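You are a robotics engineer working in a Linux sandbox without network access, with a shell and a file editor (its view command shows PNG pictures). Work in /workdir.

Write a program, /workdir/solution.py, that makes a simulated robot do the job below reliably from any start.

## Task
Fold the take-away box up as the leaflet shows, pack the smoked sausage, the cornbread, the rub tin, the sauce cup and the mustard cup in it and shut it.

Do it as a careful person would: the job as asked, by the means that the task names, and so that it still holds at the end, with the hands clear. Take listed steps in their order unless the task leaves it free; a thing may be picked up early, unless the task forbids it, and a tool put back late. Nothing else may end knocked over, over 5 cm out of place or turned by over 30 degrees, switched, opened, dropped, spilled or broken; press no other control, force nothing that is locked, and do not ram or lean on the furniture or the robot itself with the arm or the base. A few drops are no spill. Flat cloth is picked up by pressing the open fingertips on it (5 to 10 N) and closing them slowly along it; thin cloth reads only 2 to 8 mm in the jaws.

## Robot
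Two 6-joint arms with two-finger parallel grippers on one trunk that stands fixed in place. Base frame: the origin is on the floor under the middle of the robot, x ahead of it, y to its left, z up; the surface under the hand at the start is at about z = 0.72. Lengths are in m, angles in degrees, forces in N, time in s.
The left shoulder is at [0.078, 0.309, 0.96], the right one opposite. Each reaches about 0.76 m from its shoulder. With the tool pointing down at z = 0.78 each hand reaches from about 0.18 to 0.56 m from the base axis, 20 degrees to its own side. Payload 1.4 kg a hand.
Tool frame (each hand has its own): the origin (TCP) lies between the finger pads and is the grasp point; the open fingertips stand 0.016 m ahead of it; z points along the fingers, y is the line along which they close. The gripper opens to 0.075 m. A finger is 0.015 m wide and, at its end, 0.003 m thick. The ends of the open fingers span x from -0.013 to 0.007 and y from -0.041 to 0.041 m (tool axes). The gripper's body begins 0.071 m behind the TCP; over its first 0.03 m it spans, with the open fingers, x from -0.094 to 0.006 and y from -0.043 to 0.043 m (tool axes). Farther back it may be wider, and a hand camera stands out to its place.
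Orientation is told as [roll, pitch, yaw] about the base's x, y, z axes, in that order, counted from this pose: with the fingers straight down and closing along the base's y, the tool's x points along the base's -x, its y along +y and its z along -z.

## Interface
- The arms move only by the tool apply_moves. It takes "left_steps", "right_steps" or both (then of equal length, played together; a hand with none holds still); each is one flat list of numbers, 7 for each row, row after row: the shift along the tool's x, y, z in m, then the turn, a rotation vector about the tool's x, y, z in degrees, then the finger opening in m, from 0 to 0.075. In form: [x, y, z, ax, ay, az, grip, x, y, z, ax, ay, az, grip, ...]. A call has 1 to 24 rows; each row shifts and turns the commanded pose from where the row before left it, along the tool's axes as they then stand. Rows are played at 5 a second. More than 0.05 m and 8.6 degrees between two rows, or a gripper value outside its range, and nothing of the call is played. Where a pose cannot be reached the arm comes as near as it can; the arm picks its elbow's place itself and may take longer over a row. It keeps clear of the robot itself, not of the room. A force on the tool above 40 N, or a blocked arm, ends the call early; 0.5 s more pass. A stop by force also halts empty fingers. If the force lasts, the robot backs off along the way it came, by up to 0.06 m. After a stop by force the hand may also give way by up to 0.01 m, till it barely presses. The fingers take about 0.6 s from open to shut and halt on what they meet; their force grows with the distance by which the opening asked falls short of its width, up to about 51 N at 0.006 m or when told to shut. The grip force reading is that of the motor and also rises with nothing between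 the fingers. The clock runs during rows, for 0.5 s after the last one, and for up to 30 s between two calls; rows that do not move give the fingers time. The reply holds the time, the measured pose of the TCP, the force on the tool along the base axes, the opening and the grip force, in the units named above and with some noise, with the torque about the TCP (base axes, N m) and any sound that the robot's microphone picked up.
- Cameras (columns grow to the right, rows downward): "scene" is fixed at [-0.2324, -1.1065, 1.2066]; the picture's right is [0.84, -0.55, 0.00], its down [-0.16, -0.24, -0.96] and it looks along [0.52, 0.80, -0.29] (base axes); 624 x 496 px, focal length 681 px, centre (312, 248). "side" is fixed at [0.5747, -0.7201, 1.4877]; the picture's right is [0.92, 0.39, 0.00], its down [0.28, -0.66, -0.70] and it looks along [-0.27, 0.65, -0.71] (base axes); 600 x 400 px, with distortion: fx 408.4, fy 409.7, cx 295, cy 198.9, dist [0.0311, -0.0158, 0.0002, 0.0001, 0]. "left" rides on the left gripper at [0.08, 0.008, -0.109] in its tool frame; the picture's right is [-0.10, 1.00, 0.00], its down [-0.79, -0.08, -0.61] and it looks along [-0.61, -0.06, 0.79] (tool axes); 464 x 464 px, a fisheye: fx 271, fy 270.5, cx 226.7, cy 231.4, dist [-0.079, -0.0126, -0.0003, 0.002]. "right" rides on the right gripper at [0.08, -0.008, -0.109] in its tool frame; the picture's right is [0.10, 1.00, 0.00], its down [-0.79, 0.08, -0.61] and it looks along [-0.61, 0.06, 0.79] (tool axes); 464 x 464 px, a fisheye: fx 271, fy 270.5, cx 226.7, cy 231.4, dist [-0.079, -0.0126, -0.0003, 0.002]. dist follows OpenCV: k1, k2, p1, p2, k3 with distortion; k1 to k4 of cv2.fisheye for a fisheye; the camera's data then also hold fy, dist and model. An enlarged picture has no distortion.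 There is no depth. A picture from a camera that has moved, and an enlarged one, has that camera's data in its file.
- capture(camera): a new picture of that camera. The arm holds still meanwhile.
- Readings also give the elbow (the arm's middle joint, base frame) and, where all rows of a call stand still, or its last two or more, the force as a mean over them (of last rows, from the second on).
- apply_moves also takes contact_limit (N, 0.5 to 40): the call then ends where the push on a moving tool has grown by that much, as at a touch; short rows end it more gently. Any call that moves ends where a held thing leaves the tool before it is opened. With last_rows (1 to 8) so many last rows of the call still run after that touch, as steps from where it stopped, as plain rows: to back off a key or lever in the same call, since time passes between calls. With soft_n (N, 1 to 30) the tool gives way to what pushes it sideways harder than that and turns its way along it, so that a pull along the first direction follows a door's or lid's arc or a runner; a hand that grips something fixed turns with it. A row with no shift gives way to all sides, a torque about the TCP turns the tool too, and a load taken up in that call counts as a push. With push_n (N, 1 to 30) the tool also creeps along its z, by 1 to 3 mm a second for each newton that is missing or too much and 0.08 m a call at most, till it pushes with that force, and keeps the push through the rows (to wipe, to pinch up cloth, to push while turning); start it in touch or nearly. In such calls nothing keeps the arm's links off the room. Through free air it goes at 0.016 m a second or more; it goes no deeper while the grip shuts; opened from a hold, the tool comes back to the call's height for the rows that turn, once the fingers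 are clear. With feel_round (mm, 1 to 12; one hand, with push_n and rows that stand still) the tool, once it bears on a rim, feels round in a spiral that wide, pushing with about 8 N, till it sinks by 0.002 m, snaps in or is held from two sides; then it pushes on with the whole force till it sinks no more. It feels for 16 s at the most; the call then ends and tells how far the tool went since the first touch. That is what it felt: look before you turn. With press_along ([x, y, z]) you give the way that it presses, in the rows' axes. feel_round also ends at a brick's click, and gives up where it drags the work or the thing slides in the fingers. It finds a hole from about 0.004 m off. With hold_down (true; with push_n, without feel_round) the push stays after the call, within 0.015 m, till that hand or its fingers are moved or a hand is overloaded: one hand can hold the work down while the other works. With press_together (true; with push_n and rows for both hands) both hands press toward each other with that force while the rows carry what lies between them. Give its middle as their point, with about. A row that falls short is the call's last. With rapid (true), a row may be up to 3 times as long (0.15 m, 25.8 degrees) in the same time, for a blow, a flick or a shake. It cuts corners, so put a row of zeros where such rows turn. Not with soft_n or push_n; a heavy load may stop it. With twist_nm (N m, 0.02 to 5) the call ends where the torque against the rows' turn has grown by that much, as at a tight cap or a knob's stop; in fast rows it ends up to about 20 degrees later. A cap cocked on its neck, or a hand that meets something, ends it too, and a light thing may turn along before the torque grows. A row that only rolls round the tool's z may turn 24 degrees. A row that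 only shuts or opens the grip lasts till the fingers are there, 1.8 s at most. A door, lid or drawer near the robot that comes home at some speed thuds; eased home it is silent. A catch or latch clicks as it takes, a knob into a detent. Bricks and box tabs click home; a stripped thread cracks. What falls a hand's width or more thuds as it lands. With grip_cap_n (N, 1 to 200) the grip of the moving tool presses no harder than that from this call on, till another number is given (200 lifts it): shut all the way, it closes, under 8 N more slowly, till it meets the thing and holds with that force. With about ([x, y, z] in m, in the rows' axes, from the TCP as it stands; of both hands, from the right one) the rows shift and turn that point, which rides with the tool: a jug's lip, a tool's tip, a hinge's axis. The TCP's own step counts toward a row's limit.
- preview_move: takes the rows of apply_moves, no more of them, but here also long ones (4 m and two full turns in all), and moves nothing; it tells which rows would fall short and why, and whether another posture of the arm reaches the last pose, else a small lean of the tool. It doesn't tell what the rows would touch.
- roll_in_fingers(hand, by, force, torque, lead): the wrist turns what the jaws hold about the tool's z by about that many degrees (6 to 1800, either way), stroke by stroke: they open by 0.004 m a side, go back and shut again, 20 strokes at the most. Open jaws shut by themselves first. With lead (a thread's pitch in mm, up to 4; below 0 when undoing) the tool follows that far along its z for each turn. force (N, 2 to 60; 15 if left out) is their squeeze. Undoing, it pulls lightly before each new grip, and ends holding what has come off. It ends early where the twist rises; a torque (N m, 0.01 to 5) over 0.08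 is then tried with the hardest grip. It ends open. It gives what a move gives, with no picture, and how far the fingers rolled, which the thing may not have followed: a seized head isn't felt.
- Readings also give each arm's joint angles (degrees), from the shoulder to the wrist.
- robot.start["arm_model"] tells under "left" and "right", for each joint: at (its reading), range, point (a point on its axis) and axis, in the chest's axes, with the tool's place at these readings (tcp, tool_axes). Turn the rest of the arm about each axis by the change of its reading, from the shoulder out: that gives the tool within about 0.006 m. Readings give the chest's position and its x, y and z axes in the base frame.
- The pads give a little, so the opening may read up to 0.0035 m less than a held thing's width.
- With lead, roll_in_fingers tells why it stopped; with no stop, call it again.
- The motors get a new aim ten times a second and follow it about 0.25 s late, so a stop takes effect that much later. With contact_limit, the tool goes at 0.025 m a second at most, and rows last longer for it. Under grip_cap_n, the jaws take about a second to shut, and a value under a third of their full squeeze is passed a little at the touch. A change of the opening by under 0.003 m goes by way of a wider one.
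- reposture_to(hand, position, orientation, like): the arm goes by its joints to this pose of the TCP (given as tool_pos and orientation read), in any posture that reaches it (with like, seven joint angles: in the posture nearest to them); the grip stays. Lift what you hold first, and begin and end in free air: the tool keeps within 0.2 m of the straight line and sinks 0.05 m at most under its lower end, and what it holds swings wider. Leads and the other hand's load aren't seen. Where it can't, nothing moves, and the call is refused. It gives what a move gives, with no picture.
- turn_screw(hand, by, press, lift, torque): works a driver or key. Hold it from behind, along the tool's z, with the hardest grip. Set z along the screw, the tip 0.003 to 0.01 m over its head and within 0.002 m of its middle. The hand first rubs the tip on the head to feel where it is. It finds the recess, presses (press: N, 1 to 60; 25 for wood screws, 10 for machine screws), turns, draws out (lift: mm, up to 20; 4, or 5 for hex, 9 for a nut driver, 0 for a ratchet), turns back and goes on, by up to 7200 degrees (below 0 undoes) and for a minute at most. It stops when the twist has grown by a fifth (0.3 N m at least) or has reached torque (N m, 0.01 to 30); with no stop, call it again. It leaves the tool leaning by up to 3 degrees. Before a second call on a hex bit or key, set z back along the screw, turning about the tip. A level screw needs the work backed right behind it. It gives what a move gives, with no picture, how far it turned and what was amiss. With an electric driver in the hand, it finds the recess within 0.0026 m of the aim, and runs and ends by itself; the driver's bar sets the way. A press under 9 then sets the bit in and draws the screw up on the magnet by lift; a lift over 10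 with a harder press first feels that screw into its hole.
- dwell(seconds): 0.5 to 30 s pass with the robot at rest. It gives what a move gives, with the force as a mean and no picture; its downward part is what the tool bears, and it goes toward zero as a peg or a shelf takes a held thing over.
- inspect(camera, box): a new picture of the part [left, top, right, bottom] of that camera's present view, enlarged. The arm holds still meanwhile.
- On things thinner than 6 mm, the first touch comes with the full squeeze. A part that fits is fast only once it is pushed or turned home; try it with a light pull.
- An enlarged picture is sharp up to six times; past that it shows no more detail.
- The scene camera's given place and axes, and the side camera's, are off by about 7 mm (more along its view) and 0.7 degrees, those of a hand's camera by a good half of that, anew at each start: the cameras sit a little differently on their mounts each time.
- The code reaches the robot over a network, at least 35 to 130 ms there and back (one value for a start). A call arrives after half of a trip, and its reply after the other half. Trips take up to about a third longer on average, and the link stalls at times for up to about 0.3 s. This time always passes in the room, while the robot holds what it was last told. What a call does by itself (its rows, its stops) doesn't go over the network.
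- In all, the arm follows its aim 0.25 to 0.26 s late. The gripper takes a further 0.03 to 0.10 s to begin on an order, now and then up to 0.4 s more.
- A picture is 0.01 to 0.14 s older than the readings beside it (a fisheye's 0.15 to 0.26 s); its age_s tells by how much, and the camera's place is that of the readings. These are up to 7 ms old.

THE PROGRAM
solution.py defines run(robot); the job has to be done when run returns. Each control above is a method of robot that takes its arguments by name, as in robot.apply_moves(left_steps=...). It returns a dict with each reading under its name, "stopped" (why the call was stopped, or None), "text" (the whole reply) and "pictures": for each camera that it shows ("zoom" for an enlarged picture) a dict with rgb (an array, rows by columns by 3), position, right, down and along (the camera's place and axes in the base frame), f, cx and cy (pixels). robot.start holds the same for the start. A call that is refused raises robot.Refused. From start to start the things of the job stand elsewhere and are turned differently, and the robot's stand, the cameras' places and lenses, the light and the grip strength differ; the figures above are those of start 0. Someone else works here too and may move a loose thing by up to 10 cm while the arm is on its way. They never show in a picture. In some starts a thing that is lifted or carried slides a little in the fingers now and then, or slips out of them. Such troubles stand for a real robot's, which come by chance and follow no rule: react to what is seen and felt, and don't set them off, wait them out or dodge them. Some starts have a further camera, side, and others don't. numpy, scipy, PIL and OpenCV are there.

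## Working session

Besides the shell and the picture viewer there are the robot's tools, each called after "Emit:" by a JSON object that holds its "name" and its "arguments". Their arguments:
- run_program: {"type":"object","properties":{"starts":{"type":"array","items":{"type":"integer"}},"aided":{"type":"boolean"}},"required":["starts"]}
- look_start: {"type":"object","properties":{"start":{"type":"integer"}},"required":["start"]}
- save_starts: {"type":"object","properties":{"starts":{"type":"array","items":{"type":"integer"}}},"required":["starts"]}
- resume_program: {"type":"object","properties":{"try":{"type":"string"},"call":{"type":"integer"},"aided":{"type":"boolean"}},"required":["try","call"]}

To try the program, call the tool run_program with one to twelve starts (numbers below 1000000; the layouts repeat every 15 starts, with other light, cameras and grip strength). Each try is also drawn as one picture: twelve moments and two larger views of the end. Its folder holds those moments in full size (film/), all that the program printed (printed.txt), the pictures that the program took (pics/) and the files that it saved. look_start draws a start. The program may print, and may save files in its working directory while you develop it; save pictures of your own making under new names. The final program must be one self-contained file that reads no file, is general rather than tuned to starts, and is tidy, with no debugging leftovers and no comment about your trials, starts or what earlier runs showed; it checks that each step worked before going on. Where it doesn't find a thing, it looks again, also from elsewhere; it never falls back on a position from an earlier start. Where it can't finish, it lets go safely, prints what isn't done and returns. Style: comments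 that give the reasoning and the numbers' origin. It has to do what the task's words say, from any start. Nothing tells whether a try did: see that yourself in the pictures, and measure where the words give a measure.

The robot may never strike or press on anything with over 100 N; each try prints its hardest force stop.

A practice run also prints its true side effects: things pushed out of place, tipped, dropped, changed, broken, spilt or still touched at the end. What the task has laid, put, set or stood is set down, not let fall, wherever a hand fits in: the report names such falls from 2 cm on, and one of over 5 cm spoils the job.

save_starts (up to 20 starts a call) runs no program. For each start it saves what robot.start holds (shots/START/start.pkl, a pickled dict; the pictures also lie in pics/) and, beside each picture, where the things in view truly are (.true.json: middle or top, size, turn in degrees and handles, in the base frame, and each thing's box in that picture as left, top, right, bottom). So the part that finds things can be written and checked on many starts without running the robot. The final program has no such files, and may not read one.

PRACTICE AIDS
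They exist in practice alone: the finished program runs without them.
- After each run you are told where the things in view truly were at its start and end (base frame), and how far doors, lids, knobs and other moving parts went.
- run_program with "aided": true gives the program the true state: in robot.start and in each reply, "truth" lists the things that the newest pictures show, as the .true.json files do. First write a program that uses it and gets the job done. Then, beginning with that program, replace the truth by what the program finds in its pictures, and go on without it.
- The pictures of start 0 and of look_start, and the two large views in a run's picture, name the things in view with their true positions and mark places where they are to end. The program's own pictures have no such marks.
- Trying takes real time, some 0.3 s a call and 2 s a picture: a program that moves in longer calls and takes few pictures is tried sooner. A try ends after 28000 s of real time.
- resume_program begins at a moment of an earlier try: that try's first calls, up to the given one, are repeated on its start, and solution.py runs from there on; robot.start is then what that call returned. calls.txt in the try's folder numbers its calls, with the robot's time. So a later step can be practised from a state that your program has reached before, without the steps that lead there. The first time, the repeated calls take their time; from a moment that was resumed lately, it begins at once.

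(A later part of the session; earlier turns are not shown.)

```bash
cd /workdir; cat src/late.py t17.py t18.py
```

```text
# ---------------------------------------------------------------- the lid, and packing

LID = 0.168
# Width between the jaws, height, length, and place in the box: two rows with room for the fingers between them.
GOODS = {'smoked sausage': (0.022, 0.022, 0.1, (-0.028, -0.035)), 'cornbread': (0.046, 0.027, 0.046, (0.055, -0.03)),
         'rub tin': (0.049, 0.022, 0.049, (0, 0.033)), 'sauce cup': (0.044, 0.028, 0.044, (0.056, 0.033)),
         'mustard cup': (0.044, 0.028, 0.044, (-0.056, 0.033))}
BOARD = 0.728
LID_HOLDS = [(x, y) for x in (0, 0.03, -0.03) for y in (-0.03, 0)]


class Packer(Folder):
    def flap_poses(self, R, totals):
        """Tool poses that hold the flap while back wall and lid together turn by these angles."""
        flap = lambda total: self.B @ unfold({**self.angles, 'back': total / 2, 'lid': total / 2})['flap']
        return np.array([flap(total) for total in totals]) @ tip_at(np.array([0, 0.33, CARD / 2]), R)[..., None, :, :]

    def plan_raise(self, total=52):
        R = (RZ([0, 15, -15, 30, -30])[:, None] @ RX(90) @ RZ([0, 180])).reshape(-1, 3, 3)
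        T = self.flap_poses(R, np.linspace(0, total, 4))
        T = np.concatenate([pose(0.06 * UP) @ T[:, :1], T], 1)
        card, best = [self.card(['flap'], back=a / 2, lid=a / 2) for a in np.r_[0, np.linspace(0, total, 4)]], NOTHING
        for arm in self.rig.arms:
            lifts = options(arm, T, np.r_[0.04, 0.04, [0.003] * 3], 1 - R[:, 1, 2] ** 2, card, self.fixed, frame=self.B)
            for lift in lifts:
                lift.choice = R[lift.index]
            best = min(best, self.with_hold(lifts, LID_HOLDS, card[0], (OPEN, 0.03)), key=lambda b: b[0])
        return best

    def raise_lid(self, lift, hold, total=52):
        """Lifts the lid by its standing flap, far enough for a finger to get behind it afterwards."""
        arm = lift.arm
        self.bring(hold, lift)
        self.press(hold)
        self.look(arm)
        T = self.flap_poses(lift.choice, np.linspace(0, total, 13))
        arm.line(T[0], v=0.1)
        self.rig.settle(arm)
        arm.stay(1, grip=0.0)
        for U in T[1:]:
            arm.line(U, n=1)
        self.rig.run()
        self.note('raised', arm)
        self.rig.call('dwell', seconds=3)
        for U in T[-2:4:-1]:
            arm.line(U, n=1)
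        arm.stay(1, grip=0.04).shift(-0.05 * arm.aim[:3, 2])
        self.rig.run()
        self.lift(hold)
        self.measure(arm, 'lid')

    def lid_poses(self, R, states):
        return np.concatenate([self.sweep(self.hinge('lid', back=back), R, LID, [lid], overlap=0.03) for back, lid in states], 1)

    def lid_states(self, end, n):
        first = np.array([self.angles['back'], self.angles['lid']])
        return np.linspace(first, np.maximum(first, end), n)

    def plan_swing(self, end, hold):
        states, local = self.lid_states(end, 7), self.B[:3, :3].T @ ATTITUDES
        overhang = np.degrees(np.arctan2(local[:, 1, 2], -local[:, 2, 2])) + 14 * np.abs(local[:, 1, 1]) + 45 * np.maximum(local[:, 1, 0], 0)
        use = overhang < 10
        T = self.lid_poses(ATTITUDES[use], states)
        ready = pose(0.025 * self.B[:3, 1]) @ T[:, :1]
        T = np.concatenate([pose(0.07 * UP) @ ready, ready, T], 1)
        card, best = [self.card(back=back, lid=lid) for back, lid in states[[0, 0, *range(7)]]], NOTHING
        for arm in self.rig.arms:
            strokes = options(arm, T, 0.0, (LEAN[use] / 40) ** 2 + np.maximum(overhang[use] + 15, 0) / 25, card, self.fixed, frame=self.B)
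            both = self.with_hold(strokes, LID_HOLDS, card[-1], (OPEN, 0.03)) if hold else alone(strokes)
            best = min(best, both, key=lambda b: b[0])
        return best

    def swing_lid(self, end, stroke, hold=None):
        """Pushes back wall and lid up and over from behind, to the crease angles `end`."""
        arm, ahead = stroke.arm, -self.B[:3, 1]
        self.bring(*filter(None, (hold, stroke)))
        if hold:
            self.press(hold)
        self.measure(arm, 'lid')
        states = self.lid_states(end, 25)
        (T,) = self.lid_poses((self.B @ stroke.T[2])[None, :3, :3], states)
        arm.line(pose(-0.025 * ahead) @ T[0])
        self.rig.settle(arm)
        arm.line(T[0], v=0.05)
        for i, (U, state) in enumerate(zip(T, states)):
            a = rad(state.sum())
            arm.line(U, n=1, push=1.5 * (ahead * np.sin(a) + UP * np.cos(a)))
            if i % 4 == 0 or i > 20:
                self.rig.run(); self.note('%s' % state.round(), arm)
                if i in (20, 24) and not hold: snap(self, (0, 0, .05), .13)
        if not hold:
            arm.stay(3, push=-6 * UP + 2 * ahead)
            self.rig.run(); self.note('pressed', arm)
        self.rig.call('dwell', seconds=6); self.note('held', arm)
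        if hold:
            for U in T[-2:8:-2]:
                arm.line(U, n=1, push=0 * UP)
            arm.shift(0.06 * UP - 0.02 * ahead)
            self.rig.run()
            self.lift(hold)
        else:
            arm.stay(3, push=0 * UP).shift(0.03 * UP, v=0.03).shift(0.1 * UP)
        self.measure(arm, 'lid')

    def plan_pack(self, name, where, yaw):
        width, height, length, place = GOODS[name]
        spins = np.arange(0, 360, {'smoked sausage': 180, 'cornbread': 90}.get(name, 15))
        sunk = max(0.003, height - 0.02)
        ways, costs = [], []
        for lean in (0, 12, -12, 24, -24, 36, -36):
            for flip in (0, 180):
                pick = tip_at(np.array([*where, BOARD + sunk]), RZ(yaw + spins) @ RY(lean) @ DOWN)
                put = np.broadcast_to(self.B @ tip_at(np.array([*place, CARD + sunk]), RZ(flip) @ RY(lean) @ DOWN), pick.shape)
                ways += list(np.stack([pose(0.09 * UP) @ pick, pick, put, pose(0.1 * UP) @ put], 1))
                costs += [(lean / 30) ** 2] * len(spins)
        ways, others = np.array(ways), [c for n, c in self.goods.items() if n != name]
        plans = []
        for arm in self.rig.arms:
            picks = {p.index: p for p in options(arm, ways[:, :2], OPEN, np.array(costs), [self.card() + others] * 2, self.fixed[:1], 400)}
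            for put in options(arm, ways[:, :1:-1], width + 0.01, 0.0, [self.card(['floor']) + others] * 2, self.fixed[:1], 400, self.B):
                if put.index in picks:
                    pick = picks[put.index]
                    pick.put, pick.cost = put, pick.cost + put.cost + 0.1 * np.abs(pick.q[0] - put.q[0]).max()
                    plans.append(pick)
        return alone(plans)

    def pack(self, name, pick):
        arm, put, (width, height, length, place) = pick.arm, pick.put, GOODS[name]
        self.bring(pick)
        self.approach(arm, pick.T[1])
        self.rig.run(grip_cap_n=15)
        arm.stay(1, grip=0.0).line(pick.T[0], v=0.12)
        self.rig.run(); self.note('picked ' + name, arm)
        other = self.rig.other(arm)
        if arm_gap(put.C, balls(other.qd, other.s, other.grip)).min() < 0.05:
            self.travel(other, self.home(other))
        self.travel(arm, put.q[0], margin=0.05)
        self.look(arm)
        self.approach(arm, self.B @ put.T[1])
        self.rig.run(); self.note('down', arm)
        arm.stay(1, grip=width + 0.01).line(self.B @ put.T[0], v=0.12)
        self.rig.run(grip_cap_n=200)
        self.goods[name] = (self.B @ pose([*place, CARD + height / 2]), np.array([length, width, height]) / 2)
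def main(robot):
    job,rig,L,R=begin(robot); st=job.__dict__.get('stage',0)
    def pack(n):
        rig.run(); snap(job,(0,0,0),.3); T=rig.robot.truth
        job.__dict__.setdefault('goods',{}); D=job.B@inv(true_B(job)); at=lambda n:apply(D,T[n]['centre'])
        for k,g in GOODS.items():
            if k not in job.goods: job.goods[k]=(pose(at(k),RZ(T[k]['yaw'])),np.array([g[2],g[0],g[1]])/2)
        best=job.plan_pack(n,at(n)[:2],T[n]['yaw']); log('PLAN',n,best[0])
        try:
            if best[0]<30: job.pack(n,best[1])
        except Trouble as e: log('TROUBLE',e); job.recover()
    def shut():
        best=job.plan_swing((90,90),False); log('PLAN shut',best[0]); job.swing_lid((90,90),*best[1:])
    def step(i):
        if i==3:
            try: job.do(*job.choose(['front'],job.ahead(3)))
            except Trouble as e: log('TROUBLE',e); job.recover(); job.measure(L,'floor')
            snap(job,half=.15)
            if not job.reached('front'): mark(job,'nofront'); raise Trouble('front')
        else: job.fold_up(i)
    steps=[lambda i=i:step(i) for i in range(len(STEPS))]+[lambda n=n:pack(n) for n in GOODS]+[shut]
    for i in range(st,len(steps)):
        steps[i]()
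        if i in (0,1,5,7,12,13): snap(job,half=.2)
        job.stage=i+1; mark(job,'s%d'%(i+1))
def limit(arm,T,P,at,deg=8.5):
    q=ik(T,arm.s)[0]; b=np.degrees(np.abs(arm.bend(q,-P*UP,at))).max(); return P*min(1,deg/b)
def pinch2(job,name,plan,P,cap,roll=30):
    self=job; arm,side=plan.arm,1-2*(plan.index%2); rig=job.rig
    H,T,inner=self.hinge(name),self.B@plan.T[1],TIP+[0,side*OPEN/2,0]
    T=pose(0.0065*abs(T[2,0])*UP+.0015*UP)@T
    arm.line(pose(0.015*UP)@T); rig.settle(arm)
    arm.line(tip_at(apply(T,inner),rv(rad(2.3)*H[:3,1])@T[:3,:3],inner),v=0.04)
    reach=REACH[name.rstrip('+-')]; w=OPEN-.011; at=TIP+[0,side*w/2,0]
    arm.stay(3,push=-5*UP,at=TIP+.3*(at-TIP)); rig.run(grip_cap_n=8); self.note('down lean%.0f'%np.degrees(np.arcsin(T[2,0])),arm)
    arm.stay(1,grip=w); rig.run(); self.note('closed',arm)
    spot,R=apply(arm.T,at),arm.T[:3,:3]
    arm.line(tip_at(spot,R,at),n=3,push=-limit(arm,arm.T,P,at)*UP,at=TIP+.75*(at-TIP)); rig.run(grip_cap_n=cap); self.note('press %.0f'%-arm.push[2],arm)
    arm.stay(1,grip=reach-.006); rig.run(); self.note('shut',arm)
    for A in ((1.5,3,4.5,6),(9,12,15,18),np.linspace(18,roll,5)[1:]):
        for a in A:
            T=tip_at(spot,rv(-rad(a)*H[:3,1])@R,at); arm.line(T,n=1,push=-limit(arm,T,P,at)*UP,at=TIP+min(.75+a/12,1)*(at-TIP))
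        rig.run(); self.note('roll %d P%.0f'%(a,-arm.push[2]),arm)
    if arm.squeeze>3: rig.call('dwell',seconds=3)
    arm.grip=OPEN; arm.stay(2,push=np.zeros(3)).shift(0.015*UP+0.008*H[:3,0]); rig.run(grip_cap_n=200)
    arm.line(self.B@plan.T[0]); self.measure(arm,name)
def friction(job,arm,lean):
    rig=job.rig; c=apply(job.B,[0,0,CARD]); az=np.degrees(np.arctan2(c[1]+.3*arm.s,c[0]-.06))
    T=tip_at(c+UP*.0065*abs(np.sin(rad(lean))),RZ(az)@RY(lean)@DOWN); U=pose(.06*UP)@T
    job.travel(arm,ik(U,arm.s)[0],OPEN); job.look(arm); arm.line(pose(.01*UP)@T); rig.settle(arm); arm.line(T,v=.04).stay(3,push=-16*UP,at=TIP); rig.run(); job.note('FRIC lean %d'%lean,arm)
    o=[]
    for cap in (3,5,7,9,11,13,16):
        arm.stay(1,grip=.02); rig.run(grip_cap_n=cap); o.append('%d:w%.0f g%.1f F%.0f'%(cap,arm.width*1e3,arm.squeeze,arm.force[2]))
        if arm.width<.035: break
    log('  ',*o)
    arm.stay(2,push=0*UP).line(U); rig.run(); arm.stay(1,grip=OPEN); rig.run(grip_cap_n=200); job.look(arm)
def main(robot):
    job,rig,L,R=begin(robot); x,y=job.B[:2,3]; yaw=np.degrees(job.sight.x[14])%360
    k=0 if x<.37 else 1 if yaw<165 else 2 if y>.06 else 3
    V=[(22,8),(22,11),(16,7),(26,10)]
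    try:
        job.travel(R,job.home(R)); friction(job,L,(0,-24,-10,-35)[k] if k else 15)
    except Trouble as e: log('TROUBLE',e); job.recover()
    n=0
    for name in ('side+','side-','flap','wing+','wing-'):
        for t in range(2):
            best=job.plan_pinch(name,30)
            if best[0]>6 or job.angles[name]>8: break
            P,cap=V[(k+n)%4]; n+=1; log('TRY',name,P,cap,'%.1f'%best[0])
            try: job.bring(best[1]); job.look(best[1].arm); pinch2(job,name,best[1],P,cap)
            except Trouble as e: log('TROUBLE',e); job.recover(); job.sight.loosen(.01,3); job.measure(R,'floor'); job.measure(L,'floor')
```

```bash
cd /workdir; cat src/cam.py src/see.py; grep -n "CREASE\|LENGTH" old/job3.py; sed -n '/def crease_force/,/def plan_drag/p' old/job3.py
```

```text
# ---------------------------------------------------------------- pictures

# The hand cameras' nominal mounts, and the silhouette of a finger as they see it (tool axes, y from the pad outward).
MOUNTS = {s: pose([0.08, -0.0077 * s, -0.1096], RZ(-5.58 * s) @ RY(-37.73) @ RZ(90)) for s in (1, -1)}
FINGER = np.array([[-.0381, 0, -.03], [-.0066, 0, .016], [.0066, 0, .016], [.0066, .0027, .016], [.007, .00716, -.0113], [.007, .02117, -.045]])


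class View:
    """A hand camera's fisheye picture, with the camera's pose T."""

    def __init__(self, picture, T):
        self.T, self.k = T, np.array([1, *picture['dist']])[::-1]
        self.f, self.c = np.array([picture['f'], picture['fy']]), np.array([picture['cx'], picture['cy']])
        self.rgb = np.asarray(picture['rgb'], np.float32) + 1
        red, green, blue = cv2.split(cv2.GaussianBlur(self.rgb, (0, 0), 0.7))
        # Blue over red is blind to shade: about 0.55 on the wood, 0.06 more on the card, 0.9 or more on greys and whites.
        self.pale, self.light = blue / red, np.log(self.rgb.mean(-1))
        warm = (self.pale < 0.78) & (self.pale > 0.36) & (red > 45) & (green > 0.68 * red) & (green < red)
        self.warm = cv2.erode(cv2.morphologyEx(np.uint8(warm), cv2.MORPH_CLOSE, np.ones((3, 3))), np.ones((4, 4))).astype(np.float32)

    def pix(self, X):
        d = (X - self.T[:3, 3]) @ self.T[:3, :3]
        r = norm(d[..., :2]) + 1e-12
        t = np.arctan2(r, d[..., 2])
        return d[..., :2] * (t * np.polyval(self.k, np.minimum(t, 1.25) ** 2) / r)[..., None] * self.f + self.c

    def ray(self, uv):
        m = (uv - self.c) / self.f
        t = r = norm(m) + 1e-12
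        for _ in range(12):
            t = r / np.polyval(self.k, np.minimum(t, 1.25) ** 2)
        return np.concatenate([m * (np.sin(t) / r)[..., None], np.cos(t)[..., None]], -1) @ self.T[:3, :3].T

    def hit(self, uv, z):
        d = self.ray(uv)
        return self.T[:3, 3] + d * (z - self.T[2, 3]) / np.minimum(d[..., 2:], -1e-3)

    def sample(self, X, *images):
        uv = np.float32(self.pix(X)).reshape(len(X), -1, 2)
        return [cv2.remap(image, uv[..., 0], uv[..., 1], cv2.INTER_LINEAR).reshape(X.shape[:-1] + image.shape[2:]) for image in images]


def moved(T, d):
    return pose(T[:3, 3] + d[:3], rv(d[3:]) @ T[:3, :3])


def offset(T, U):
    return np.r_[U[:3, 3] - T[:3, 3], logm(U[:3, :3] @ T[:3, :3].T)]


def slope(f, x, h=1e-6):
    y = f(x)
    return np.array([f(x + h * e) - y for e in np.eye(len(x))]).T / h


def pieces(a, b, length, trim=0.0):
    """A line cut into short pieces: their middles and spans."""
    a, b = np.asarray(a, float), np.asarray(b, float)
    a, b = a + trim * unit(b - a), b - trim * unit(b - a)
    n = max(1, round(norm(b - a) / length))
    return [(a + (b - a) * (i + 0.5) / n, (b - a) / n) for i in range(n)]


def align(view, middles, spans, across, respond, reaches, prior):
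    """Moves the view till model lines lie on what `respond` finds beside them, searching less and less far.
    prior is the covariance of the view's shift and turn; returns the one after, and which pieces fit."""
    start, d, information = view.T, np.zeros(6), np.linalg.inv(prior)
    for reach in reaches:
        o = np.arange(-reach - 0.006, reach + 0.0061, 0.0004)
        X = middles[:, None, None] + o[:, None, None] * across[:, None, None] + np.linspace(-0.5, 0.5, 7)[:, None] * spans[:, None, None]
        response = respond(X) * (np.abs(o) <= reach)
        k = (response * np.exp(-0.5 * (o / reach) ** 2)).argmax(1)
        found = response[np.arange(len(k)), k] > 1
        seen = middles + o[k, None] * across - view.T[:3, 3]
        rays = seen @ view.T[:3, :3]
        sigma = 0.00015 + 0.0012 * norm(seen)

        def miss(d):
            T = moved(start, d)
            return found * (unit(np.cross(spans, rays @ T[:3, :3].T)) * (middles - T[:3, 3])).sum(1) / sigma

        for _ in range(6):
            r, J = miss(d), slope(miss, d)
            w = 1 / (1 + (r / np.maximum(1.5, reach / 3 / sigma)) ** 2)
            H = information + J.T @ (w[:, None] * J)
            d = d - np.linalg.solve(H, information @ d + J.T @ (w * r))
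        view.T = moved(start, d)
    return np.linalg.inv(H), found & (np.abs(miss(d)) < 2)


def find_mount(picture, s, width):
    """Where the camera sits on the hand, from the open fingers against the bright table."""
    view = View(picture, MOUNTS[s])
    line = [p for a, b in zip(FINGER, FINGER[1:]) for p in pieces(a, b, 0.009, 0.1 * norm(b - a))]
    middles, spans = np.moveaxis(line, 1, 0)
    middles += [0, width / 2, 0]
    middles, spans = np.r_[middles, middles * [1, -1, 1]], np.r_[spans, spans * [-1, 1, -1]]

    def respond(X):
        red = view.sample(X, view.rgb[..., 0])[0].mean(-1)
        return smooth(red, 1.2, order=1) * (smooth(red, 1.2) < 175) / 6

    across = unit(np.cross(spans, middles - view.T[:3, 3]))
    good = align(view, middles, spans, across, respond, (0.012, 0.008, 0.004, 0.002, 0.001), np.diag([0.004] * 3 + [0.005] * 3) ** 2)[1]
    return view.T, good.mean()


# ---------------------------------------------------------------- seeing the box

def outline():
    """Short pieces of the panels' edges: panel, middle, span (card to its left), and whether on the panel's crease."""
    marks = []
    for name, (_, _, _, corners) in PANELS.items():
        corners = np.c_[corners, np.full(len(corners), CARD / 2)]
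        if np.cross(corners[1] - corners[0], corners[2] - corners[1])[2] < 0:
            corners = corners[::-1]
        for a, b in zip(corners, np.roll(corners, -1, 0)):
            creases = [n for n, (parent, point, out, _) in PANELS.items() if parent and name in (n, parent)
                       and max(abs(np.dot(p[:2] - point, out)) for p in (a, b)) < 1e-4]
            if norm(b - a) > 0.012 and creases in ([], [name]):
                marks += [(name, m, s, bool(creases)) for m, s in pieces(a, b, 0.018, 0.003)]
    return [np.array(column) for column in zip(*marks)]


MARK_PANEL, MARK_MIDDLE, MARK_SPAN, MARK_CREASE = outline()


def first_card(eye, X, places):
    """How far along the rays from the eye to the points X (at 1) they first meet a panel; 9 where none."""
    first = np.full(X.shape[:-1], 9.0)
    for name, T in places.items():
        e, d = apply(inv(T), eye), (X - eye) @ T[:3, :3]
        t = (CARD / 2 - e[2]) / (d[..., 2] + 1e-12)
        corners = np.array(PANELS[name][3])
        u, v = np.roll(corners, -1, 0) - corners, (e[:2] + t[..., None] * d[..., :2])[..., None, :] - corners
        side = u[:, 0] * v[..., 1] - u[:, 1] * v[..., 0]
        first = np.where(((side > 0).all(-1) | (side < 0).all(-1)) & (t > 0), np.minimum(first, t), first)
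    return first


def marks_seen(eye, angles, panels):
    """The marks of these panels that show from the eye (box frame): edges against the table, and flat creases."""
    places = unfold(angles)
    flat = MARK_CREASE & np.array([abs(angles.get(name, 0)) < 4 for name in MARK_PANEL])
    # The two creases of the front wall's top run together, and the slots and tabs blur the lines beside them.
    blurred = np.isin(MARK_PANEL, ['front', 'inner']) & (np.abs(np.abs(MARK_MIDDLE[:, 0]) - 0.055) < 0.025) & (angles.get('front', 0) < 45)
    use = np.isin(MARK_PANEL, panels) & ~blurred & ~(flat & np.isin(MARK_PANEL, ['top', 'inner']))
    T, flat = np.array([places[name] for name in MARK_PANEL[use]]), flat[use]
    middles, spans, normals = apply(T, MARK_MIDDLE[use]), mul(T[:, :3, :3], MARK_SPAN[use]), T[:, :3, 2]
    outward = unit(np.cross(spans, normals))
    across = unit(np.cross(spans, middles - eye))
    across = np.where(flat[:, None], outward, across * np.sign((across * outward).sum(1))[:, None])
    # A cut face looks as brown as the wood, so the paleness ends with the face that is turned to the eye.
    middles = middles + CARD / 2 * normals * np.sign(((eye - middles) * normals).sum(1))[:, None]
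    inner, outer, beyond = first_card(eye, middles + np.multiply.outer([-0.005, 0.004, 0.008], across), places)
    keep = np.where(flat, np.minimum(inner, outer) > 0.97, (inner < 9) & (inner > 0.9) & (np.minimum(outer, beyond) == 9))
    return middles[keep], spans[keep], across[keep], flat[keep]


def match_box(view, angles, panels, prior, reaches):
    """Aligns a view, posed in the box's frame, to the box."""
    middles, spans, across, crease = marks_seen(view.T[:3, 3], angles, panels)
    clear = view.sample(middles[:, None], view.warm)[0][:, 0] > 0.5
    if clear.sum() < 8:
        return prior, 0, 0
    shown = view.sample(middles[:, None] + np.multiply.outer(across, [-reaches[0], 0, reaches[0]]).swapaxes(1, 2), view.warm)[0].max(1) > 0.5
    middles, spans, across, crease = middles[shown], spans[shown], across[shown], crease[shown]

    def respond(X):
        pale, light, warm = (a.mean(-1) for a in view.sample(X, view.pale, view.light, view.warm))
        # A crease is a faint dark line 5 mm wide; anything much darker is a slit or a shadow.
        ridge = smooth(light, 4.5, order=2) * 20 / 0.005
        response = np.where(crease[:, None], ridge * (ridge < 16), -smooth(pale, 3.5, order=1) * 8.8 / 0.014)
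        return response * (smooth(warm, 5) > 0.97)

    after, good = align(view, middles, spans, across, respond, reaches, prior)
    visible = view.sample(middles[:, None] + np.multiply.outer(across, [-0.004, 0.004]).swapaxes(1, 2), view.warm)[0].min(1) > 0.9
    return after, good.sum(), good.sum() / max(visible.sum(), 1)


CELL = 0.005
GRID = np.stack(np.broadcast_arrays(np.arange(0, 0.95, CELL)[:, None], np.arange(-0.7, 0.9, CELL), TABLE + CARD), -1)


def best_places(maps, points, weights, yaws):
    """For each turn of a pattern of points, its best place on the table: (score, [x, y, turn]). weights(R) gives
    one weight for each point and map."""
    found = []
    for yaw in yaws:
        cells = np.rint(points @ RZ(yaw)[:2, :2].T / CELL).astype(int)
        n, score = np.abs(cells).max(), 0
        for image, weight in zip(maps, weights(RZ(yaw))):
            kernel = np.zeros((2 * n + 1, 2 * n + 1), np.float32)
            np.add.at(kernel, tuple(cells.T + n), weight)
            score = score + cv2.filter2D(image, -1, kernel, borderType=cv2.BORDER_CONSTANT)
        found.append((score.max(), np.r_[GRID.reshape(-1, 3)[score.argmax(), :2], rad(yaw)]))
    return found


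def spot_blank(view):
    """Likely poses of the flat blank, best first: where its outline runs along a rise in paleness, seen from above."""
    pale, warm = view.sample(GRID, view.pale, view.warm)
    valid = cv2.erode(np.float32(warm > 0.99), np.ones((3, 3)))
    rise = [cv2.GaussianBlur(np.clip(g, -0.02, 0.02) * valid, (0, 0), 1.6) for g in np.gradient(pale)]
    middles, spans, _, crease = marks_seen(10 * UP, {}, list(PANELS))
    found = best_places(rise, middles[~crease, :2], lambda R: (np.cross(UP, spans[~crease]) @ R.T).T, range(0, 360, 3))
    peaks = [f for i, f in enumerate(found) if f[0] >= max(found[(i + j) % len(found)][0] for j in range(-3, 4))]
    return [place for _, place in sorted(peaks, key=lambda f: -f[0])[:3]]


def map_table(views):
    """The leaflet and the two boards as cuboids, and for each cell of GRID how far inside the bare table it lies."""
    wood = white = 0
    for view in views:
        bright = view.rgb.min(-1) > 0.8 * np.median(view.rgb[..., 0][view.warm > 0]) if view.warm.any() else False
        sheet = cv2.morphologyEx(np.uint8(bright & (view.pale > 0.8)), cv2.MORPH_CLOSE, np.ones((5, 5)))
        # What is printed on the leaflet or lies on a board belongs to it.
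        for rim in cv2.findContours(sheet, cv2.RETR_EXTERNAL, cv2.CHAIN_APPROX_SIMPLE)[0]:
            if cv2.contourArea(rim) < 30000:
                cv2.fillPoly(sheet, [rim], 1)
        a, b = view.sample(GRID, view.warm * (1 - sheet), np.float32(sheet))
        wood, white = wood + a, white + b
    things = []
    evidence = np.clip(white - wood, -2, 2)
    # The leaflet, 0.42 m wide, leans back by 27 degrees from its foot and is 0.29 m long; the boards are 0.1 by 0.25 m.
    for low, high, yaws, lean, half in (((0, -.21), (.04, .21), range(-60, 101, 2), 27, (.05, .215, .145)),
                                        *[((-.05, -.12), (.05, .12), range(0, 180, 3), 0, (.052, .127, .018))] * 2):
        points = np.stack(np.meshgrid(*[np.arange(a - (0.0575 if lean else 0.0175), b + 0.02, CELL) for a, b in zip(low, high)]), -1).reshape(-1, 2)
        inside = ((points > low) & (points < high)).all(1)
        weight = np.where(inside, 1.0, -0.7 * (points[:, 0] < 0.04 if lean else 1))
        score, place = max(best_places([evidence], points, lambda R: [weight], yaws), key=lambda f: f[0])
        if score > 0.3 * inside.sum():
            foot = box_pose(place)
            things.append((foot @ pose([0, 0, 0], RY(lean)) @ pose([half[0] * bool(lean), 0, half[2]]), np.array(half)))
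            local = apply(inv(foot), GRID)
            covered = (local[..., 0] > -0.01) if lean else (np.abs(local[..., :2]) < np.add(high, 0.01)).all(-1)
            evidence = np.where(covered & (np.abs(local[..., 1]) < 0.21 + local[..., 0] * bool(lean)), 0, evidence).astype(np.float32)
    bare = cv2.morphologyEx(np.uint8(wood > 0.9), cv2.MORPH_OPEN, np.ones((7, 7)))
    return things, (cv2.distanceTransform(bare, cv2.DIST_L2, 5) - cv2.distanceTransform(1 - bare, cv2.DIST_L2, 5)) * CELL


def box_pose(b):
    return pose([b[0], b[1], TABLE], turn(2, b[2]))


class Sight:
    """A Kalman filter over what the pictures tell: each arm's joint offsets, and the box's place and turn."""

    def __init__(self, arms):
        self.arms, self.mounts = arms, dict(MOUNTS)
        self.x = np.zeros(15)
        self.P = np.diag(np.r_[np.tile(rad([1.2, 1.2, 1.2, 1.5, 1.5, 2.5]), 2), 0.05, 0.05, 0.15] ** 2)

    def joints(self, arm):
        return np.arange(6) + 6 * self.arms.index(arm)

    def camera(self, arm, qs, x=None):
        return fk(qs + (self.x if x is None else x)[self.joints(arm)], arm.s) @ self.mounts[arm.s]

    def loosen(self, shift, degrees):
        self.P[12:, 12:] += np.diag([shift, shift, rad(degrees)]) ** 2

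    def weigh(self, arm, qs, picture, angles, panels, reaches, x=None):
        """What a picture makes of the state: (marks that fit, their share of those in view, new state, new covariance)."""
        x0 = self.x if x is None else x
        own = self.joints(arm)
        P = self.P.copy()
        # Play in the gears and sag leave about 0.1 degrees a joint unexplained, partly changing with the posture.
        P[own, own] += rad(0.12) ** 2
        relative = lambda x: inv(box_pose(x[12:])) @ self.camera(arm, qs, x)
        view = View(picture, relative(x0))
        J = slope(lambda x: offset(view.T, relative(x)), x0)
        noise = J[:, own] @ J[:, own].T * rad(0.1) ** 2 + np.diag([0.0004] * 3 + [0.0015] * 3) ** 2
        S = J @ P @ J.T + noise
        after, count, share = match_box(view, angles, panels, S, reaches)
        x = x0
        for _ in range(3):
            J = slope(lambda x: offset(view.T, relative(x)), x)
            K = P @ J.T @ np.linalg.inv(J @ P @ J.T + noise)
            x = x0 + K @ (J @ (x - x0) - offset(view.T, relative(x)))
        return count, share, x, P - K @ (J @ P @ J.T + noise - after) @ K.T
161:CREASE = 0.0233
163:LENGTH = {'side': 0.171, 'wing': 0.155, 'flap': 0.19}
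324:        moment = lambda a: CREASE * LENGTH[kind] * (a - max(self.angles[name], 0.5 * (a - 12)))
    def crease_force(self, name, a):
        """The push, in the crease's frame, that brings a panel to the angle a. Up to 120 degrees it is level or rises,
        for a tip that is pressed down slides toward the crease; what more is needed beyond that comes from above."""
        kind = name.rstrip('+-')
        moment = lambda a: CREASE * LENGTH[kind] * (a - max(self.angles[name], 0.5 * (a - 12)))
        lever, level = REACH[kind] - 0.011 * (a > 70), min(a, 120)
        up = rad(np.interp(a, [20, 60, 90], [35, 25, 0]))
        push = np.array([-np.cos(up), 0, np.sin(up)]) * (1 + moment(level) / lever / max(np.sin(rad(level) + up), 0.7))
        # Past 137 degrees a side wall's ears meet the flat end walls and are bent back, which takes 3 N more.
        down = np.interp(a, [120, 150], [0, moment(150) / lever - 1]) + np.interp(a, [135, 150], [0, 3 * (kind == 'side')])
        return push * np.interp(a, [130, 150], [1, 0.55]) - down * UP

    def plan_fold(self, name, end):
        H, reach = self.hinge(name), REACH[name.rstrip('+-')]
        angles = np.linspace(max(self.angles[name], 12), end, 6)
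        local = H[:3, :3].T @ ATTITUDES
        # The flank that meets the edge mustn't overhang it: the fingers' backs slope by 14 degrees, their webs by 45.
        overhang = np.degrees(np.arctan2(local[:, 0, 2], -local[:, 2, 2])) + 14 * np.abs(local[:, 0, 1]) + 45 * np.maximum(local[:, 0, 0], 0)
        use = overhang < 20
        R, cost = ATTITUDES[use], (LEAN[use] / 40) ** 2 + np.maximum(overhang[use] + 5, 0) / 25
        card = [self.card(**{name: a}) for a in angles[[0, 0, *range(6)]]]
        spots = apply(inv(self.B) @ H, [(-d, y, 0) for d in (0.1, 0.14) for y in (-0.045, 0, 0.045)])[:, :2]
        pushes = [0 * UP] * 2 + [1.1 * H[:3, :3] @ self.crease_force(name, a) for a in angles]
        best = NOTHING
        for arm in self.rig.arms:
            strokes = []
            for along in (0, 0.035, -0.035):
                T = self.sweep(H, R, reach, angles, along, 0.011)
                ready = pose(0.01 * H[:3, 0]) @ T[:, :1]
                T = np.concatenate([pose(0.075 * UP) @ ready, ready, T], 1)
                strokes += options(arm, T, 0.0, cost + abs(along) * 8, card, self.fixed, 20, self.B, pushes)
            if strokes and min(p.cost for p in strokes) < best[0]:
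                best = min(best, pair(strokes, self.holds(self.rig.other(arm), spots, card[-1] + card[0])), key=lambda b: b[0])
        return best

    def approach(self, arm, T):
        """Comes down to a pose near the table, setting the joints right while the tips are still free."""
        arm.line(pose(0.015 * UP) @ T)
        self.rig.settle(arm)
        arm.line(T, v=0.04)

    def fold(self, name, stroke, hold, end):
        """Pushes a panel, whose edge is off the table, round its crease and holds it there while the crease sets."""
        arm, reach = stroke.arm, REACH[name.rstrip('+-')]
        self.bring(hold, stroke)
        self.press(hold)
        self.measure(arm, name)
        H, first, kept = self.hinge(name), self.angles[name], 0.61 * (end - 8)
        R, along = (self.B @ stroke.T[2])[:3, :3], apply(inv(H) @ self.B @ stroke.T[2], TIP)[1]
        log('   fingers', (H[:3, :3].T @ R)[:, 2].round(2), (H[:3, :3].T @ R)[:, 0].round(2))
        at = lambda angles: self.sweep(H, R[None], reach, angles, along, 0.011)[0]
        self.approach(arm, pose(0.01 * H[:3, 0]) @ at([first])[0])
        self.rig.run()
        self.note('ready', arm, hold.arm)
        self.check_pinned(hold.arm)
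        pinned, extra = apply(hold.arm.T, TIP), np.zeros(3)

        def push_to(angles):
            """Plays a part of the stroke and tells the angle that the tip has then brought the panel to."""
            for a, T in zip(angles, at(angles)):
                push = H[:3, :3] @ (self.crease_force(name, a) + extra)
                arm.line(T, n=1, push=push * min(1, 0.09 / arm.overdrive(arm.qd, push)))
            self.rig.run()
            slid = (apply(hold.arm.T, TIP) - pinned) * [1, 1, 0]
            A = np.arange(20, 181.0)
            tips, tip = apply(inv(H) @ at(A), TIP), apply(inv(H), apply(arm.T, TIP) - slid)
            felt = np.interp(np.arctan2(tip[2], tip[0]) % (2 * np.pi), np.arctan2(tips[:, 2], tips[:, 0]) % (2 * np.pi), A)
            self.note('aim %d felt %.0f r %.0f extra %s slid %.0f' % (angles[-1], felt, norm(tip[::2]) * 1e3, extra.round(1)[::2], norm(slid) * 1e3), arm)
            if norm(slid) > 0.015 or not reach - 0.03 < norm(tip[::2]) < reach + 0.012 or felt > 175:
                raise Trouble('the %s does not follow the finger' % name)
            return felt

        arm.line(at([first])[0], n=2, push=-2 * H[:3, 0])
        felt = push_to(np.linspace(first, 115, 2 + int((115 - first) / 9))[1:])
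        # Arm and crease together give about 6 degrees to a newton.
        for _ in range(3):
            if felt < 112:
                extra[0] -= min((122 - felt) / 6, 2.5)
                felt = push_to([115, 115])
        felt = push_to(np.linspace(115, end, 6)[1:])
        for _ in range(4):
            extra += np.clip((end - felt) / 4, -1.5, 2.5) * np.array([-0.3, 0, -0.95])
            felt = push_to([end] * 4)
        A = np.linspace(end, kept - 12, 6)[1:]
        for a, T in zip(A, at(A)):
            arm.line(T, n=1, push=H[:3, :3] @ self.crease_force(name, a) * np.clip((a - kept) / 80, 0, 0.6))
        arm.shift(0.06 * UP + 0.01 * H[:3, 0])
        self.rig.run()
        self.lift(hold)
        self.angles[name] = kept
        self.measure(arm, name)
        self.measure(hold.arm, name)

    def plan_drag(self, goal):
```

```bash
cd /workdir; cat src/kin.py; sed -n 935,1010p runs/038_start20/solution.py
```

```text
import re

import cv2
import numpy as np
from scipy.ndimage import gaussian_filter1d as smooth
from scipy.spatial.transform import Rotation as Rot

rad = np.radians
DOWN = np.diag([-1.0, 1.0, -1.0])
LINKS = np.array([0.264, 0.25225, 0.074])
CRANK = 0.24018
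WRIST = np.array([0.044, 0.0, 0.1663])
LIMITS = rad([[-148, -88, 2, -88, 2, -118], [173, 118, 175, 88, 178, 118]])


def turn(axis, a):
    """Rotation matrices about the x (0), y (1) or z (2) axis by the angles a."""
    a = np.asarray(a, float)
    R = np.zeros(a.shape + (3, 3))
    j, k = (axis + 1) % 3, (axis + 2) % 3
    R[..., axis, axis] = 1
    R[..., j, j] = R[..., k, k] = np.cos(a)
    R[..., k, j] = np.sin(a)
    R[..., j, k] = -np.sin(a)
    return R


def RX(deg): return turn(0, rad(deg))
def RY(deg): return turn(1, rad(deg))
def RZ(deg): return turn(2, rad(deg))
def rv(v): return Rot.from_rotvec(v).as_matrix()
def logm(R): return Rot.from_matrix(R).as_rotvec()
def norm(v): return np.linalg.norm(v, axis=-1)
def unit(v): return np.asarray(v, float) / norm(v)[..., None]
def mul(R, v): return (R @ np.asarray(v, float)[..., None])[..., 0]
def apply(T, p): return mul(T[..., :3, :3], p) + T[..., :3, 3]


def pose(p, R=np.eye(3)):
    p = np.asarray(p, float)
    T = np.zeros(np.broadcast_shapes(p.shape[:-1], R.shape[:-2]) + (4, 4))
    T[..., :3, :3], T[..., :3, 3], T[..., 3, 3] = R, p, 1
    return T


def inv(T):
    R = np.swapaxes(T[..., :3, :3], -1, -2)
    return pose(-mul(R, T[..., :3, 3]), R)


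def between(A, B, t):
    return pose(A[:3, 3] + np.multiply.outer(t, B[:3, 3] - A[:3, 3]),
                A[:3, :3] @ rv(np.multiply.outer(t, logm(A[:3, :3].T @ B[:3, :3]))))


def frames(q, s):
    """Poses of upper arm, forearm, the two wrist links and the tool; s is 1 for the right arm, -1 for the left."""
    A = turn(2, s * q[..., 0])
    p = np.array([0.06, -0.3 * s, 0.96]) + 0.02 * A[..., 0]
    out = []
    for a, length in zip((q[..., 1], q[..., 1] + q[..., 2] - CRANK, q[..., 1:4].sum(-1)), LINKS):
        R = A @ turn(1, a)
        out.append(pose(p, R))
        p = p + length * R[..., 2]
    R = R @ turn(0, s * (q[..., 4] - np.pi / 2))
    out.append(pose(p, R))
    R = R @ turn(2, s * q[..., 5])
    return out + [pose(p + R @ WRIST, R)]


def fk(q, s):
    return frames(q, s)[4]


def jacobian(q, s):
    F = frames(q, s)
    axes = np.array([[0, 0, s], F[0][:3, 1], F[1][:3, 1], F[2][:3, 1], s * F[3][:3, 0], s * F[3][:3, 2]])
    points = np.array([[0.06, -0.3 * s, 0]] + [F[i][:3, 3] for i in (0, 1, 2, 3, 3)])
    return np.vstack([np.cross(axes, F[4][:3, 3] - points).T, axes.T])


def ik(T, s):
    """Joint angles (elbow up) for tool poses, and how far the worst joint is from its end (below 0: out of reach)."""
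    W = T[..., :3, 3] - T[..., :3, :3] @ WRIST - [0.06, -0.3 * s, 0.96]
    az = np.arctan2(W[..., 1], W[..., 0])
    M = turn(2, -az) @ T[..., :3, :3]
    pitch = np.arctan2(M[..., 0, 2], M[..., 2, 2]) % (2 * np.pi)
    u = np.hypot(W[..., 0], W[..., 1]) - 0.02 - LINKS[2] * np.sin(pitch)
    v = W[..., 2] - LINKS[2] * np.cos(pitch)
    c = (u * u + v * v - LINKS[0] ** 2 - LINKS[1] ** 2) / (2 * LINKS[0] * LINKS[1])
    bend = np.arccos(np.clip(c, -1, 1))
    q2 = np.arctan2(u, v) - np.arctan2(LINKS[1] * np.sin(bend), LINKS[0] + LINKS[1] * np.cos(bend))
    q = np.stack([s * az, q2, bend + CRANK, pitch - q2 - bend - CRANK,
                  np.pi / 2 - s * np.arcsin(np.clip(M[..., 1, 2], -1, 1)), s * np.arctan2(M[..., 1, 0], M[..., 1, 1])], -1)
    room = np.minimum(q - LIMITS[0], LIMITS[1] - q).min(-1)
    return q, np.minimum(room, np.where(c < 1, bend - 0.25, 0.75 - c))
        return T

    def plan_fold(self, name, end):
        H, reach = self.hinge(name), REACH[name.rstrip('+-')]
        angles = np.linspace(max(self.angles[name], 12), end, 7)
        local = H[:3, :3].T @ ATTITUDES
        # The flank that meets the edge mustn't overhang it: the fingers' backs slope by 14 degrees, their webs by 45.
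        overhang = np.degrees(np.arctan2(local[:, 0, 2], -local[:, 2, 2])) + 14 * np.abs(local[:, 0, 1]) + 45 * np.maximum(local[:, 0, 0], 0)
        use = overhang < 20
        R, cost = ATTITUDES[use], (LEAN[use] / 60) ** 2 + np.maximum(overhang[use] + 5, 0) / 25
        card = [self.card(**{name: a}) for a in angles[[0, 0, *range(7)]]]
        spots = apply(inv(self.B) @ H, [(-d, y, 0) for d in (0.1, 0.135) for y in (-0.045, 0, 0.045)])[:, :2]
        best = NOTHING
        for arm in self.rig.arms:
            strokes = []
            for along in (0, 0.035, -0.035):
                T = self.sweep(H, R, reach, angles, along)
                ready = pose(0.01 * H[:3, 0]) @ T[:, :1]
                T = np.concatenate([pose(0.075 * UP) @ ready, ready, T], 1)
                strokes += options(arm, T, 0.0, cost + abs(along) * 8, card, self.fixed, keep=25, frame=self.B)
            if strokes and min(p.cost for p in strokes) < best[0]:
                best = min(best, pair(strokes, self.holds(self.rig.other(arm), spots, card[-1] + card[0], 9)), key=lambda b: b[0])
        return best

    def fold(self, name, stroke, hold, end, wait=7):
        """Pushes a panel, whose edge is off the table, round its crease and holds it there while the crease sets."""
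        arm, reach, length = stroke.arm, REACH[name.rstrip('+-')], LENGTH[name.rstrip('+-')]
        self.bring(hold, stroke)
        self.press(hold)
        self.measure(arm, name)
        H, first, kept = self.hinge(name), self.angles[name], 0.64 * (end - 8)
        R, along = (self.B @ stroke.T[2])[:3, :3], apply(inv(H) @ self.B @ stroke.T[2], TIP)[1]
        at = lambda angles: self.sweep(H, R[None], reach, angles, along)[0]
        ready = pose(0.01 * H[:3, 0]) @ at([first])[0]
        arm.line(pose(0.012 * UP) @ ready).line(ready, v=0.04)
        self.rig.settle(arm)
        self.note('ready', arm, hold.arm)

        def force(a, kept):
            need = CREASE * length * (a - kept) / (reach - 0.013 * (a > 90))
            up = min(90 - a, np.interp(a, [20, 60, 90], [35, 25, 0]))
            return H[:3, :3] @ [-np.cos(rad(up)), 0, np.sin(rad(up))] * (1.5 + need / max(np.sin(rad(a + up)), 0.7))

        def felt():
            A = np.arange(60, 181.0)
            tips, tip = apply(inv(H) @ at(A), TIP), apply(inv(H) @ arm.T, TIP)
            return np.interp(np.arctan2(tip[2], tip[0]) % (2 * np.pi), np.arctan2(tips[:, 2], tips[:, 0]), A)

        A = np.linspace(first, end, 15)
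        arm.line(at([first])[0], n=2, push=-2.5 * H[:3, 0])
        for a, T in zip(A, at(A)):
            arm.line(T, n=1, push=force(a, max(first, 0.5 * (a - 12))))
        self.rig.run()
        self.note('end felt %.0f' % felt(), arm, hold.arm)
        aim = end
        for _ in range(3):
            miss = end - felt()
            if miss < 3:
                break
            aim += min(miss, 12)
            arm.line(at([aim])[0], n=2, push=force(aim, 0.5 * (aim - 12)))
            self.rig.run()
            self.note('more felt %.0f' % felt(), arm)
        self.rig.call('dwell', seconds=wait)
        self.note('dwell felt %.0f' % felt(), arm)
        A = np.linspace(aim, kept - 12, 6)[1:]
        for a, T in zip(A, at(A)):
            arm.line(T, n=1, push=force(a, kept) * np.clip((a - kept) / 60, 0, 0.6))
        arm.shift(0.06 * UP + 0.01 * H[:3, 0])
        self.rig.run()
        self.lift(hold)
        self.angles[name] = kept
        self.measure(arm, name)
        self.measure(hold.arm, name)

    def plan_drag(self, goal):
```

```bash
cd /workdir; ls start0/pics pics tmp | head -120; ls runs | tail -40; cat last.sh; cat mont.py; cat off.py
```

```text
pics:

start0/pics:
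000_left.json
000_left.png
000_right.json
000_right.png
000_scene.json
000_scene.png
000_side.json
000_side.png

tmp:
a.png
a.py
b.png
cal5.pkl
cal7.pkl
fing.py
fing2.py
fit0.py
fit1.py
fit2.py
fit3.py
guard.pkl
guard.py
kin_t.py
kin_t2.py
l1.py
maps.py
mosaic.png
o1.txt
o2.txt
p1.py
p10.py
p2.py
p3.py
p4.py
p5.py
p6.py
p7.py
p8.py
p9.py
s1.py
s2.py
s3.py
s4.py
scene.png
side.png
sv.py
top.py
038_start16
038_start20
038_start22
038_start23
039_start20
040_start16
040_start20
040_start22
040_start23
041_start16
041_start20
041_start22
041_start23
042_start22
043_start22
044_start22
045_start22
046_start22
047_start22
048_start22
049_start0
049_start10
049_start11
049_start12
049_start13
049_start14
049_start2
049_start3
049_start4
049_start5
049_start8
049_start9
050_start10
050_start20
050_start22
050_start3
051_start10
051_start22
051_start4
051_start6
#!/bin/bash
# last log + montage (tmp/a.png) of the last N zooms
cd /workdir; date; d=$(ls -d runs/* | tail -1); cat $d/log.txt | cut -c1-230 | tail -${1:-70}; ls $d/pics/*zoom.png >/dev/null 2>&1 && python3 mont.py tmp/a.png ${3:-3} ${4:-480} $(ls $d/pics/*zoom.png | tail -${2:-6})
import sys
from PIL import Image, ImageDraw
def mont(files, out, cols=3, w=None, labels=None):
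    ims=[Image.open(f).convert('RGB') if isinstance(f,str) else Image.fromarray(f) for f in files]
    if w: ims=[i.resize((w,int(i.height*w/i.width)),Image.LANCZOS) for i in ims]
    W=max(i.width for i in ims); H=max(i.height for i in ims)
    rows=(len(ims)+cols-1)//cols
    M=Image.new('RGB',(W*cols,H*rows))
    for k,i in enumerate(ims):
        d=ImageDraw.Draw(i); d.text((3,3),labels[k] if labels else (files[k][-22:] if isinstance(files[k],str) else str(k)),fill=(255,255,0))
        M.paste(i,((k%cols)*W,(k//cols)*H))
    M.save(out)
if __name__=='__main__':
    mont(sys.argv[4:],sys.argv[1],int(sys.argv[2]),int(sys.argv[3]))
import json, glob, pickle, sys, time
from PIL import Image
for _f in ('kin','arm','box','plan','cam','see'): exec(open('/workdir/src/%s.py'%_f).read())
np.set_printoptions(precision=4, suppress=True, linewidth=200)
def load(f):
    p=json.load(open(f[:-4]+'.json')); p['rgb']=np.array(Image.open(f).convert('RGB')); return p
from mont import mont
def log(*a): print(*a)
def looks(d):
    out=[]; f=open(glob.glob('/workdir/runs/%s*/looks.pkl'%d)[0],'rb')
    while True:
        try: out.append(pickle.load(f))
        except EOFError: return out
class A_:
    def __init__(s,side): s.side=side; s.s=1 if side=='right' else -1
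ARMS=(A_('left'),A_('right'))
def sight(l):
    S=Sight(ARMS); S.x,S.P,S.mounts=l['x0'],l['P0'].copy(),l['mounts']; return S,ARMS[l['side']=='right']
def flat(angles):
    P=unfold(angles); return [n for n in PANELS if P[n][2,2]>.9999 and abs(P[n][2,3])<1e-3]
def draw(l,x=None,angles=None,z=1.3):
    S,a=sight(l); x=l['x'] if x is None else x; angles=l['angles'] if angles is None else angles
    v=View(l['pic'],inv(box_pose(x[12:]))@S.camera(a,l['qs'],x)); im=np.float32(l['pic']['rgb']); m=np.median(im[v.warm>0],0) if v.warm.any() else 128
    im=cv2.resize(np.uint8(np.clip((im-m)*2.2+[170,150,125],0,255)),None,fx=z,fy=z)
    for n,T in unfold(angles).items():
        k=MARK_PANEL==n
        for uv in v.pix(apply(T,MARK_MIDDLE[k])): cv2.circle(im,tuple(np.int32((uv+.5)*z)),1,(255,0,0) if n in flat(angles) else (0,0,255),-1)
    return im[:int(350*z)]
```

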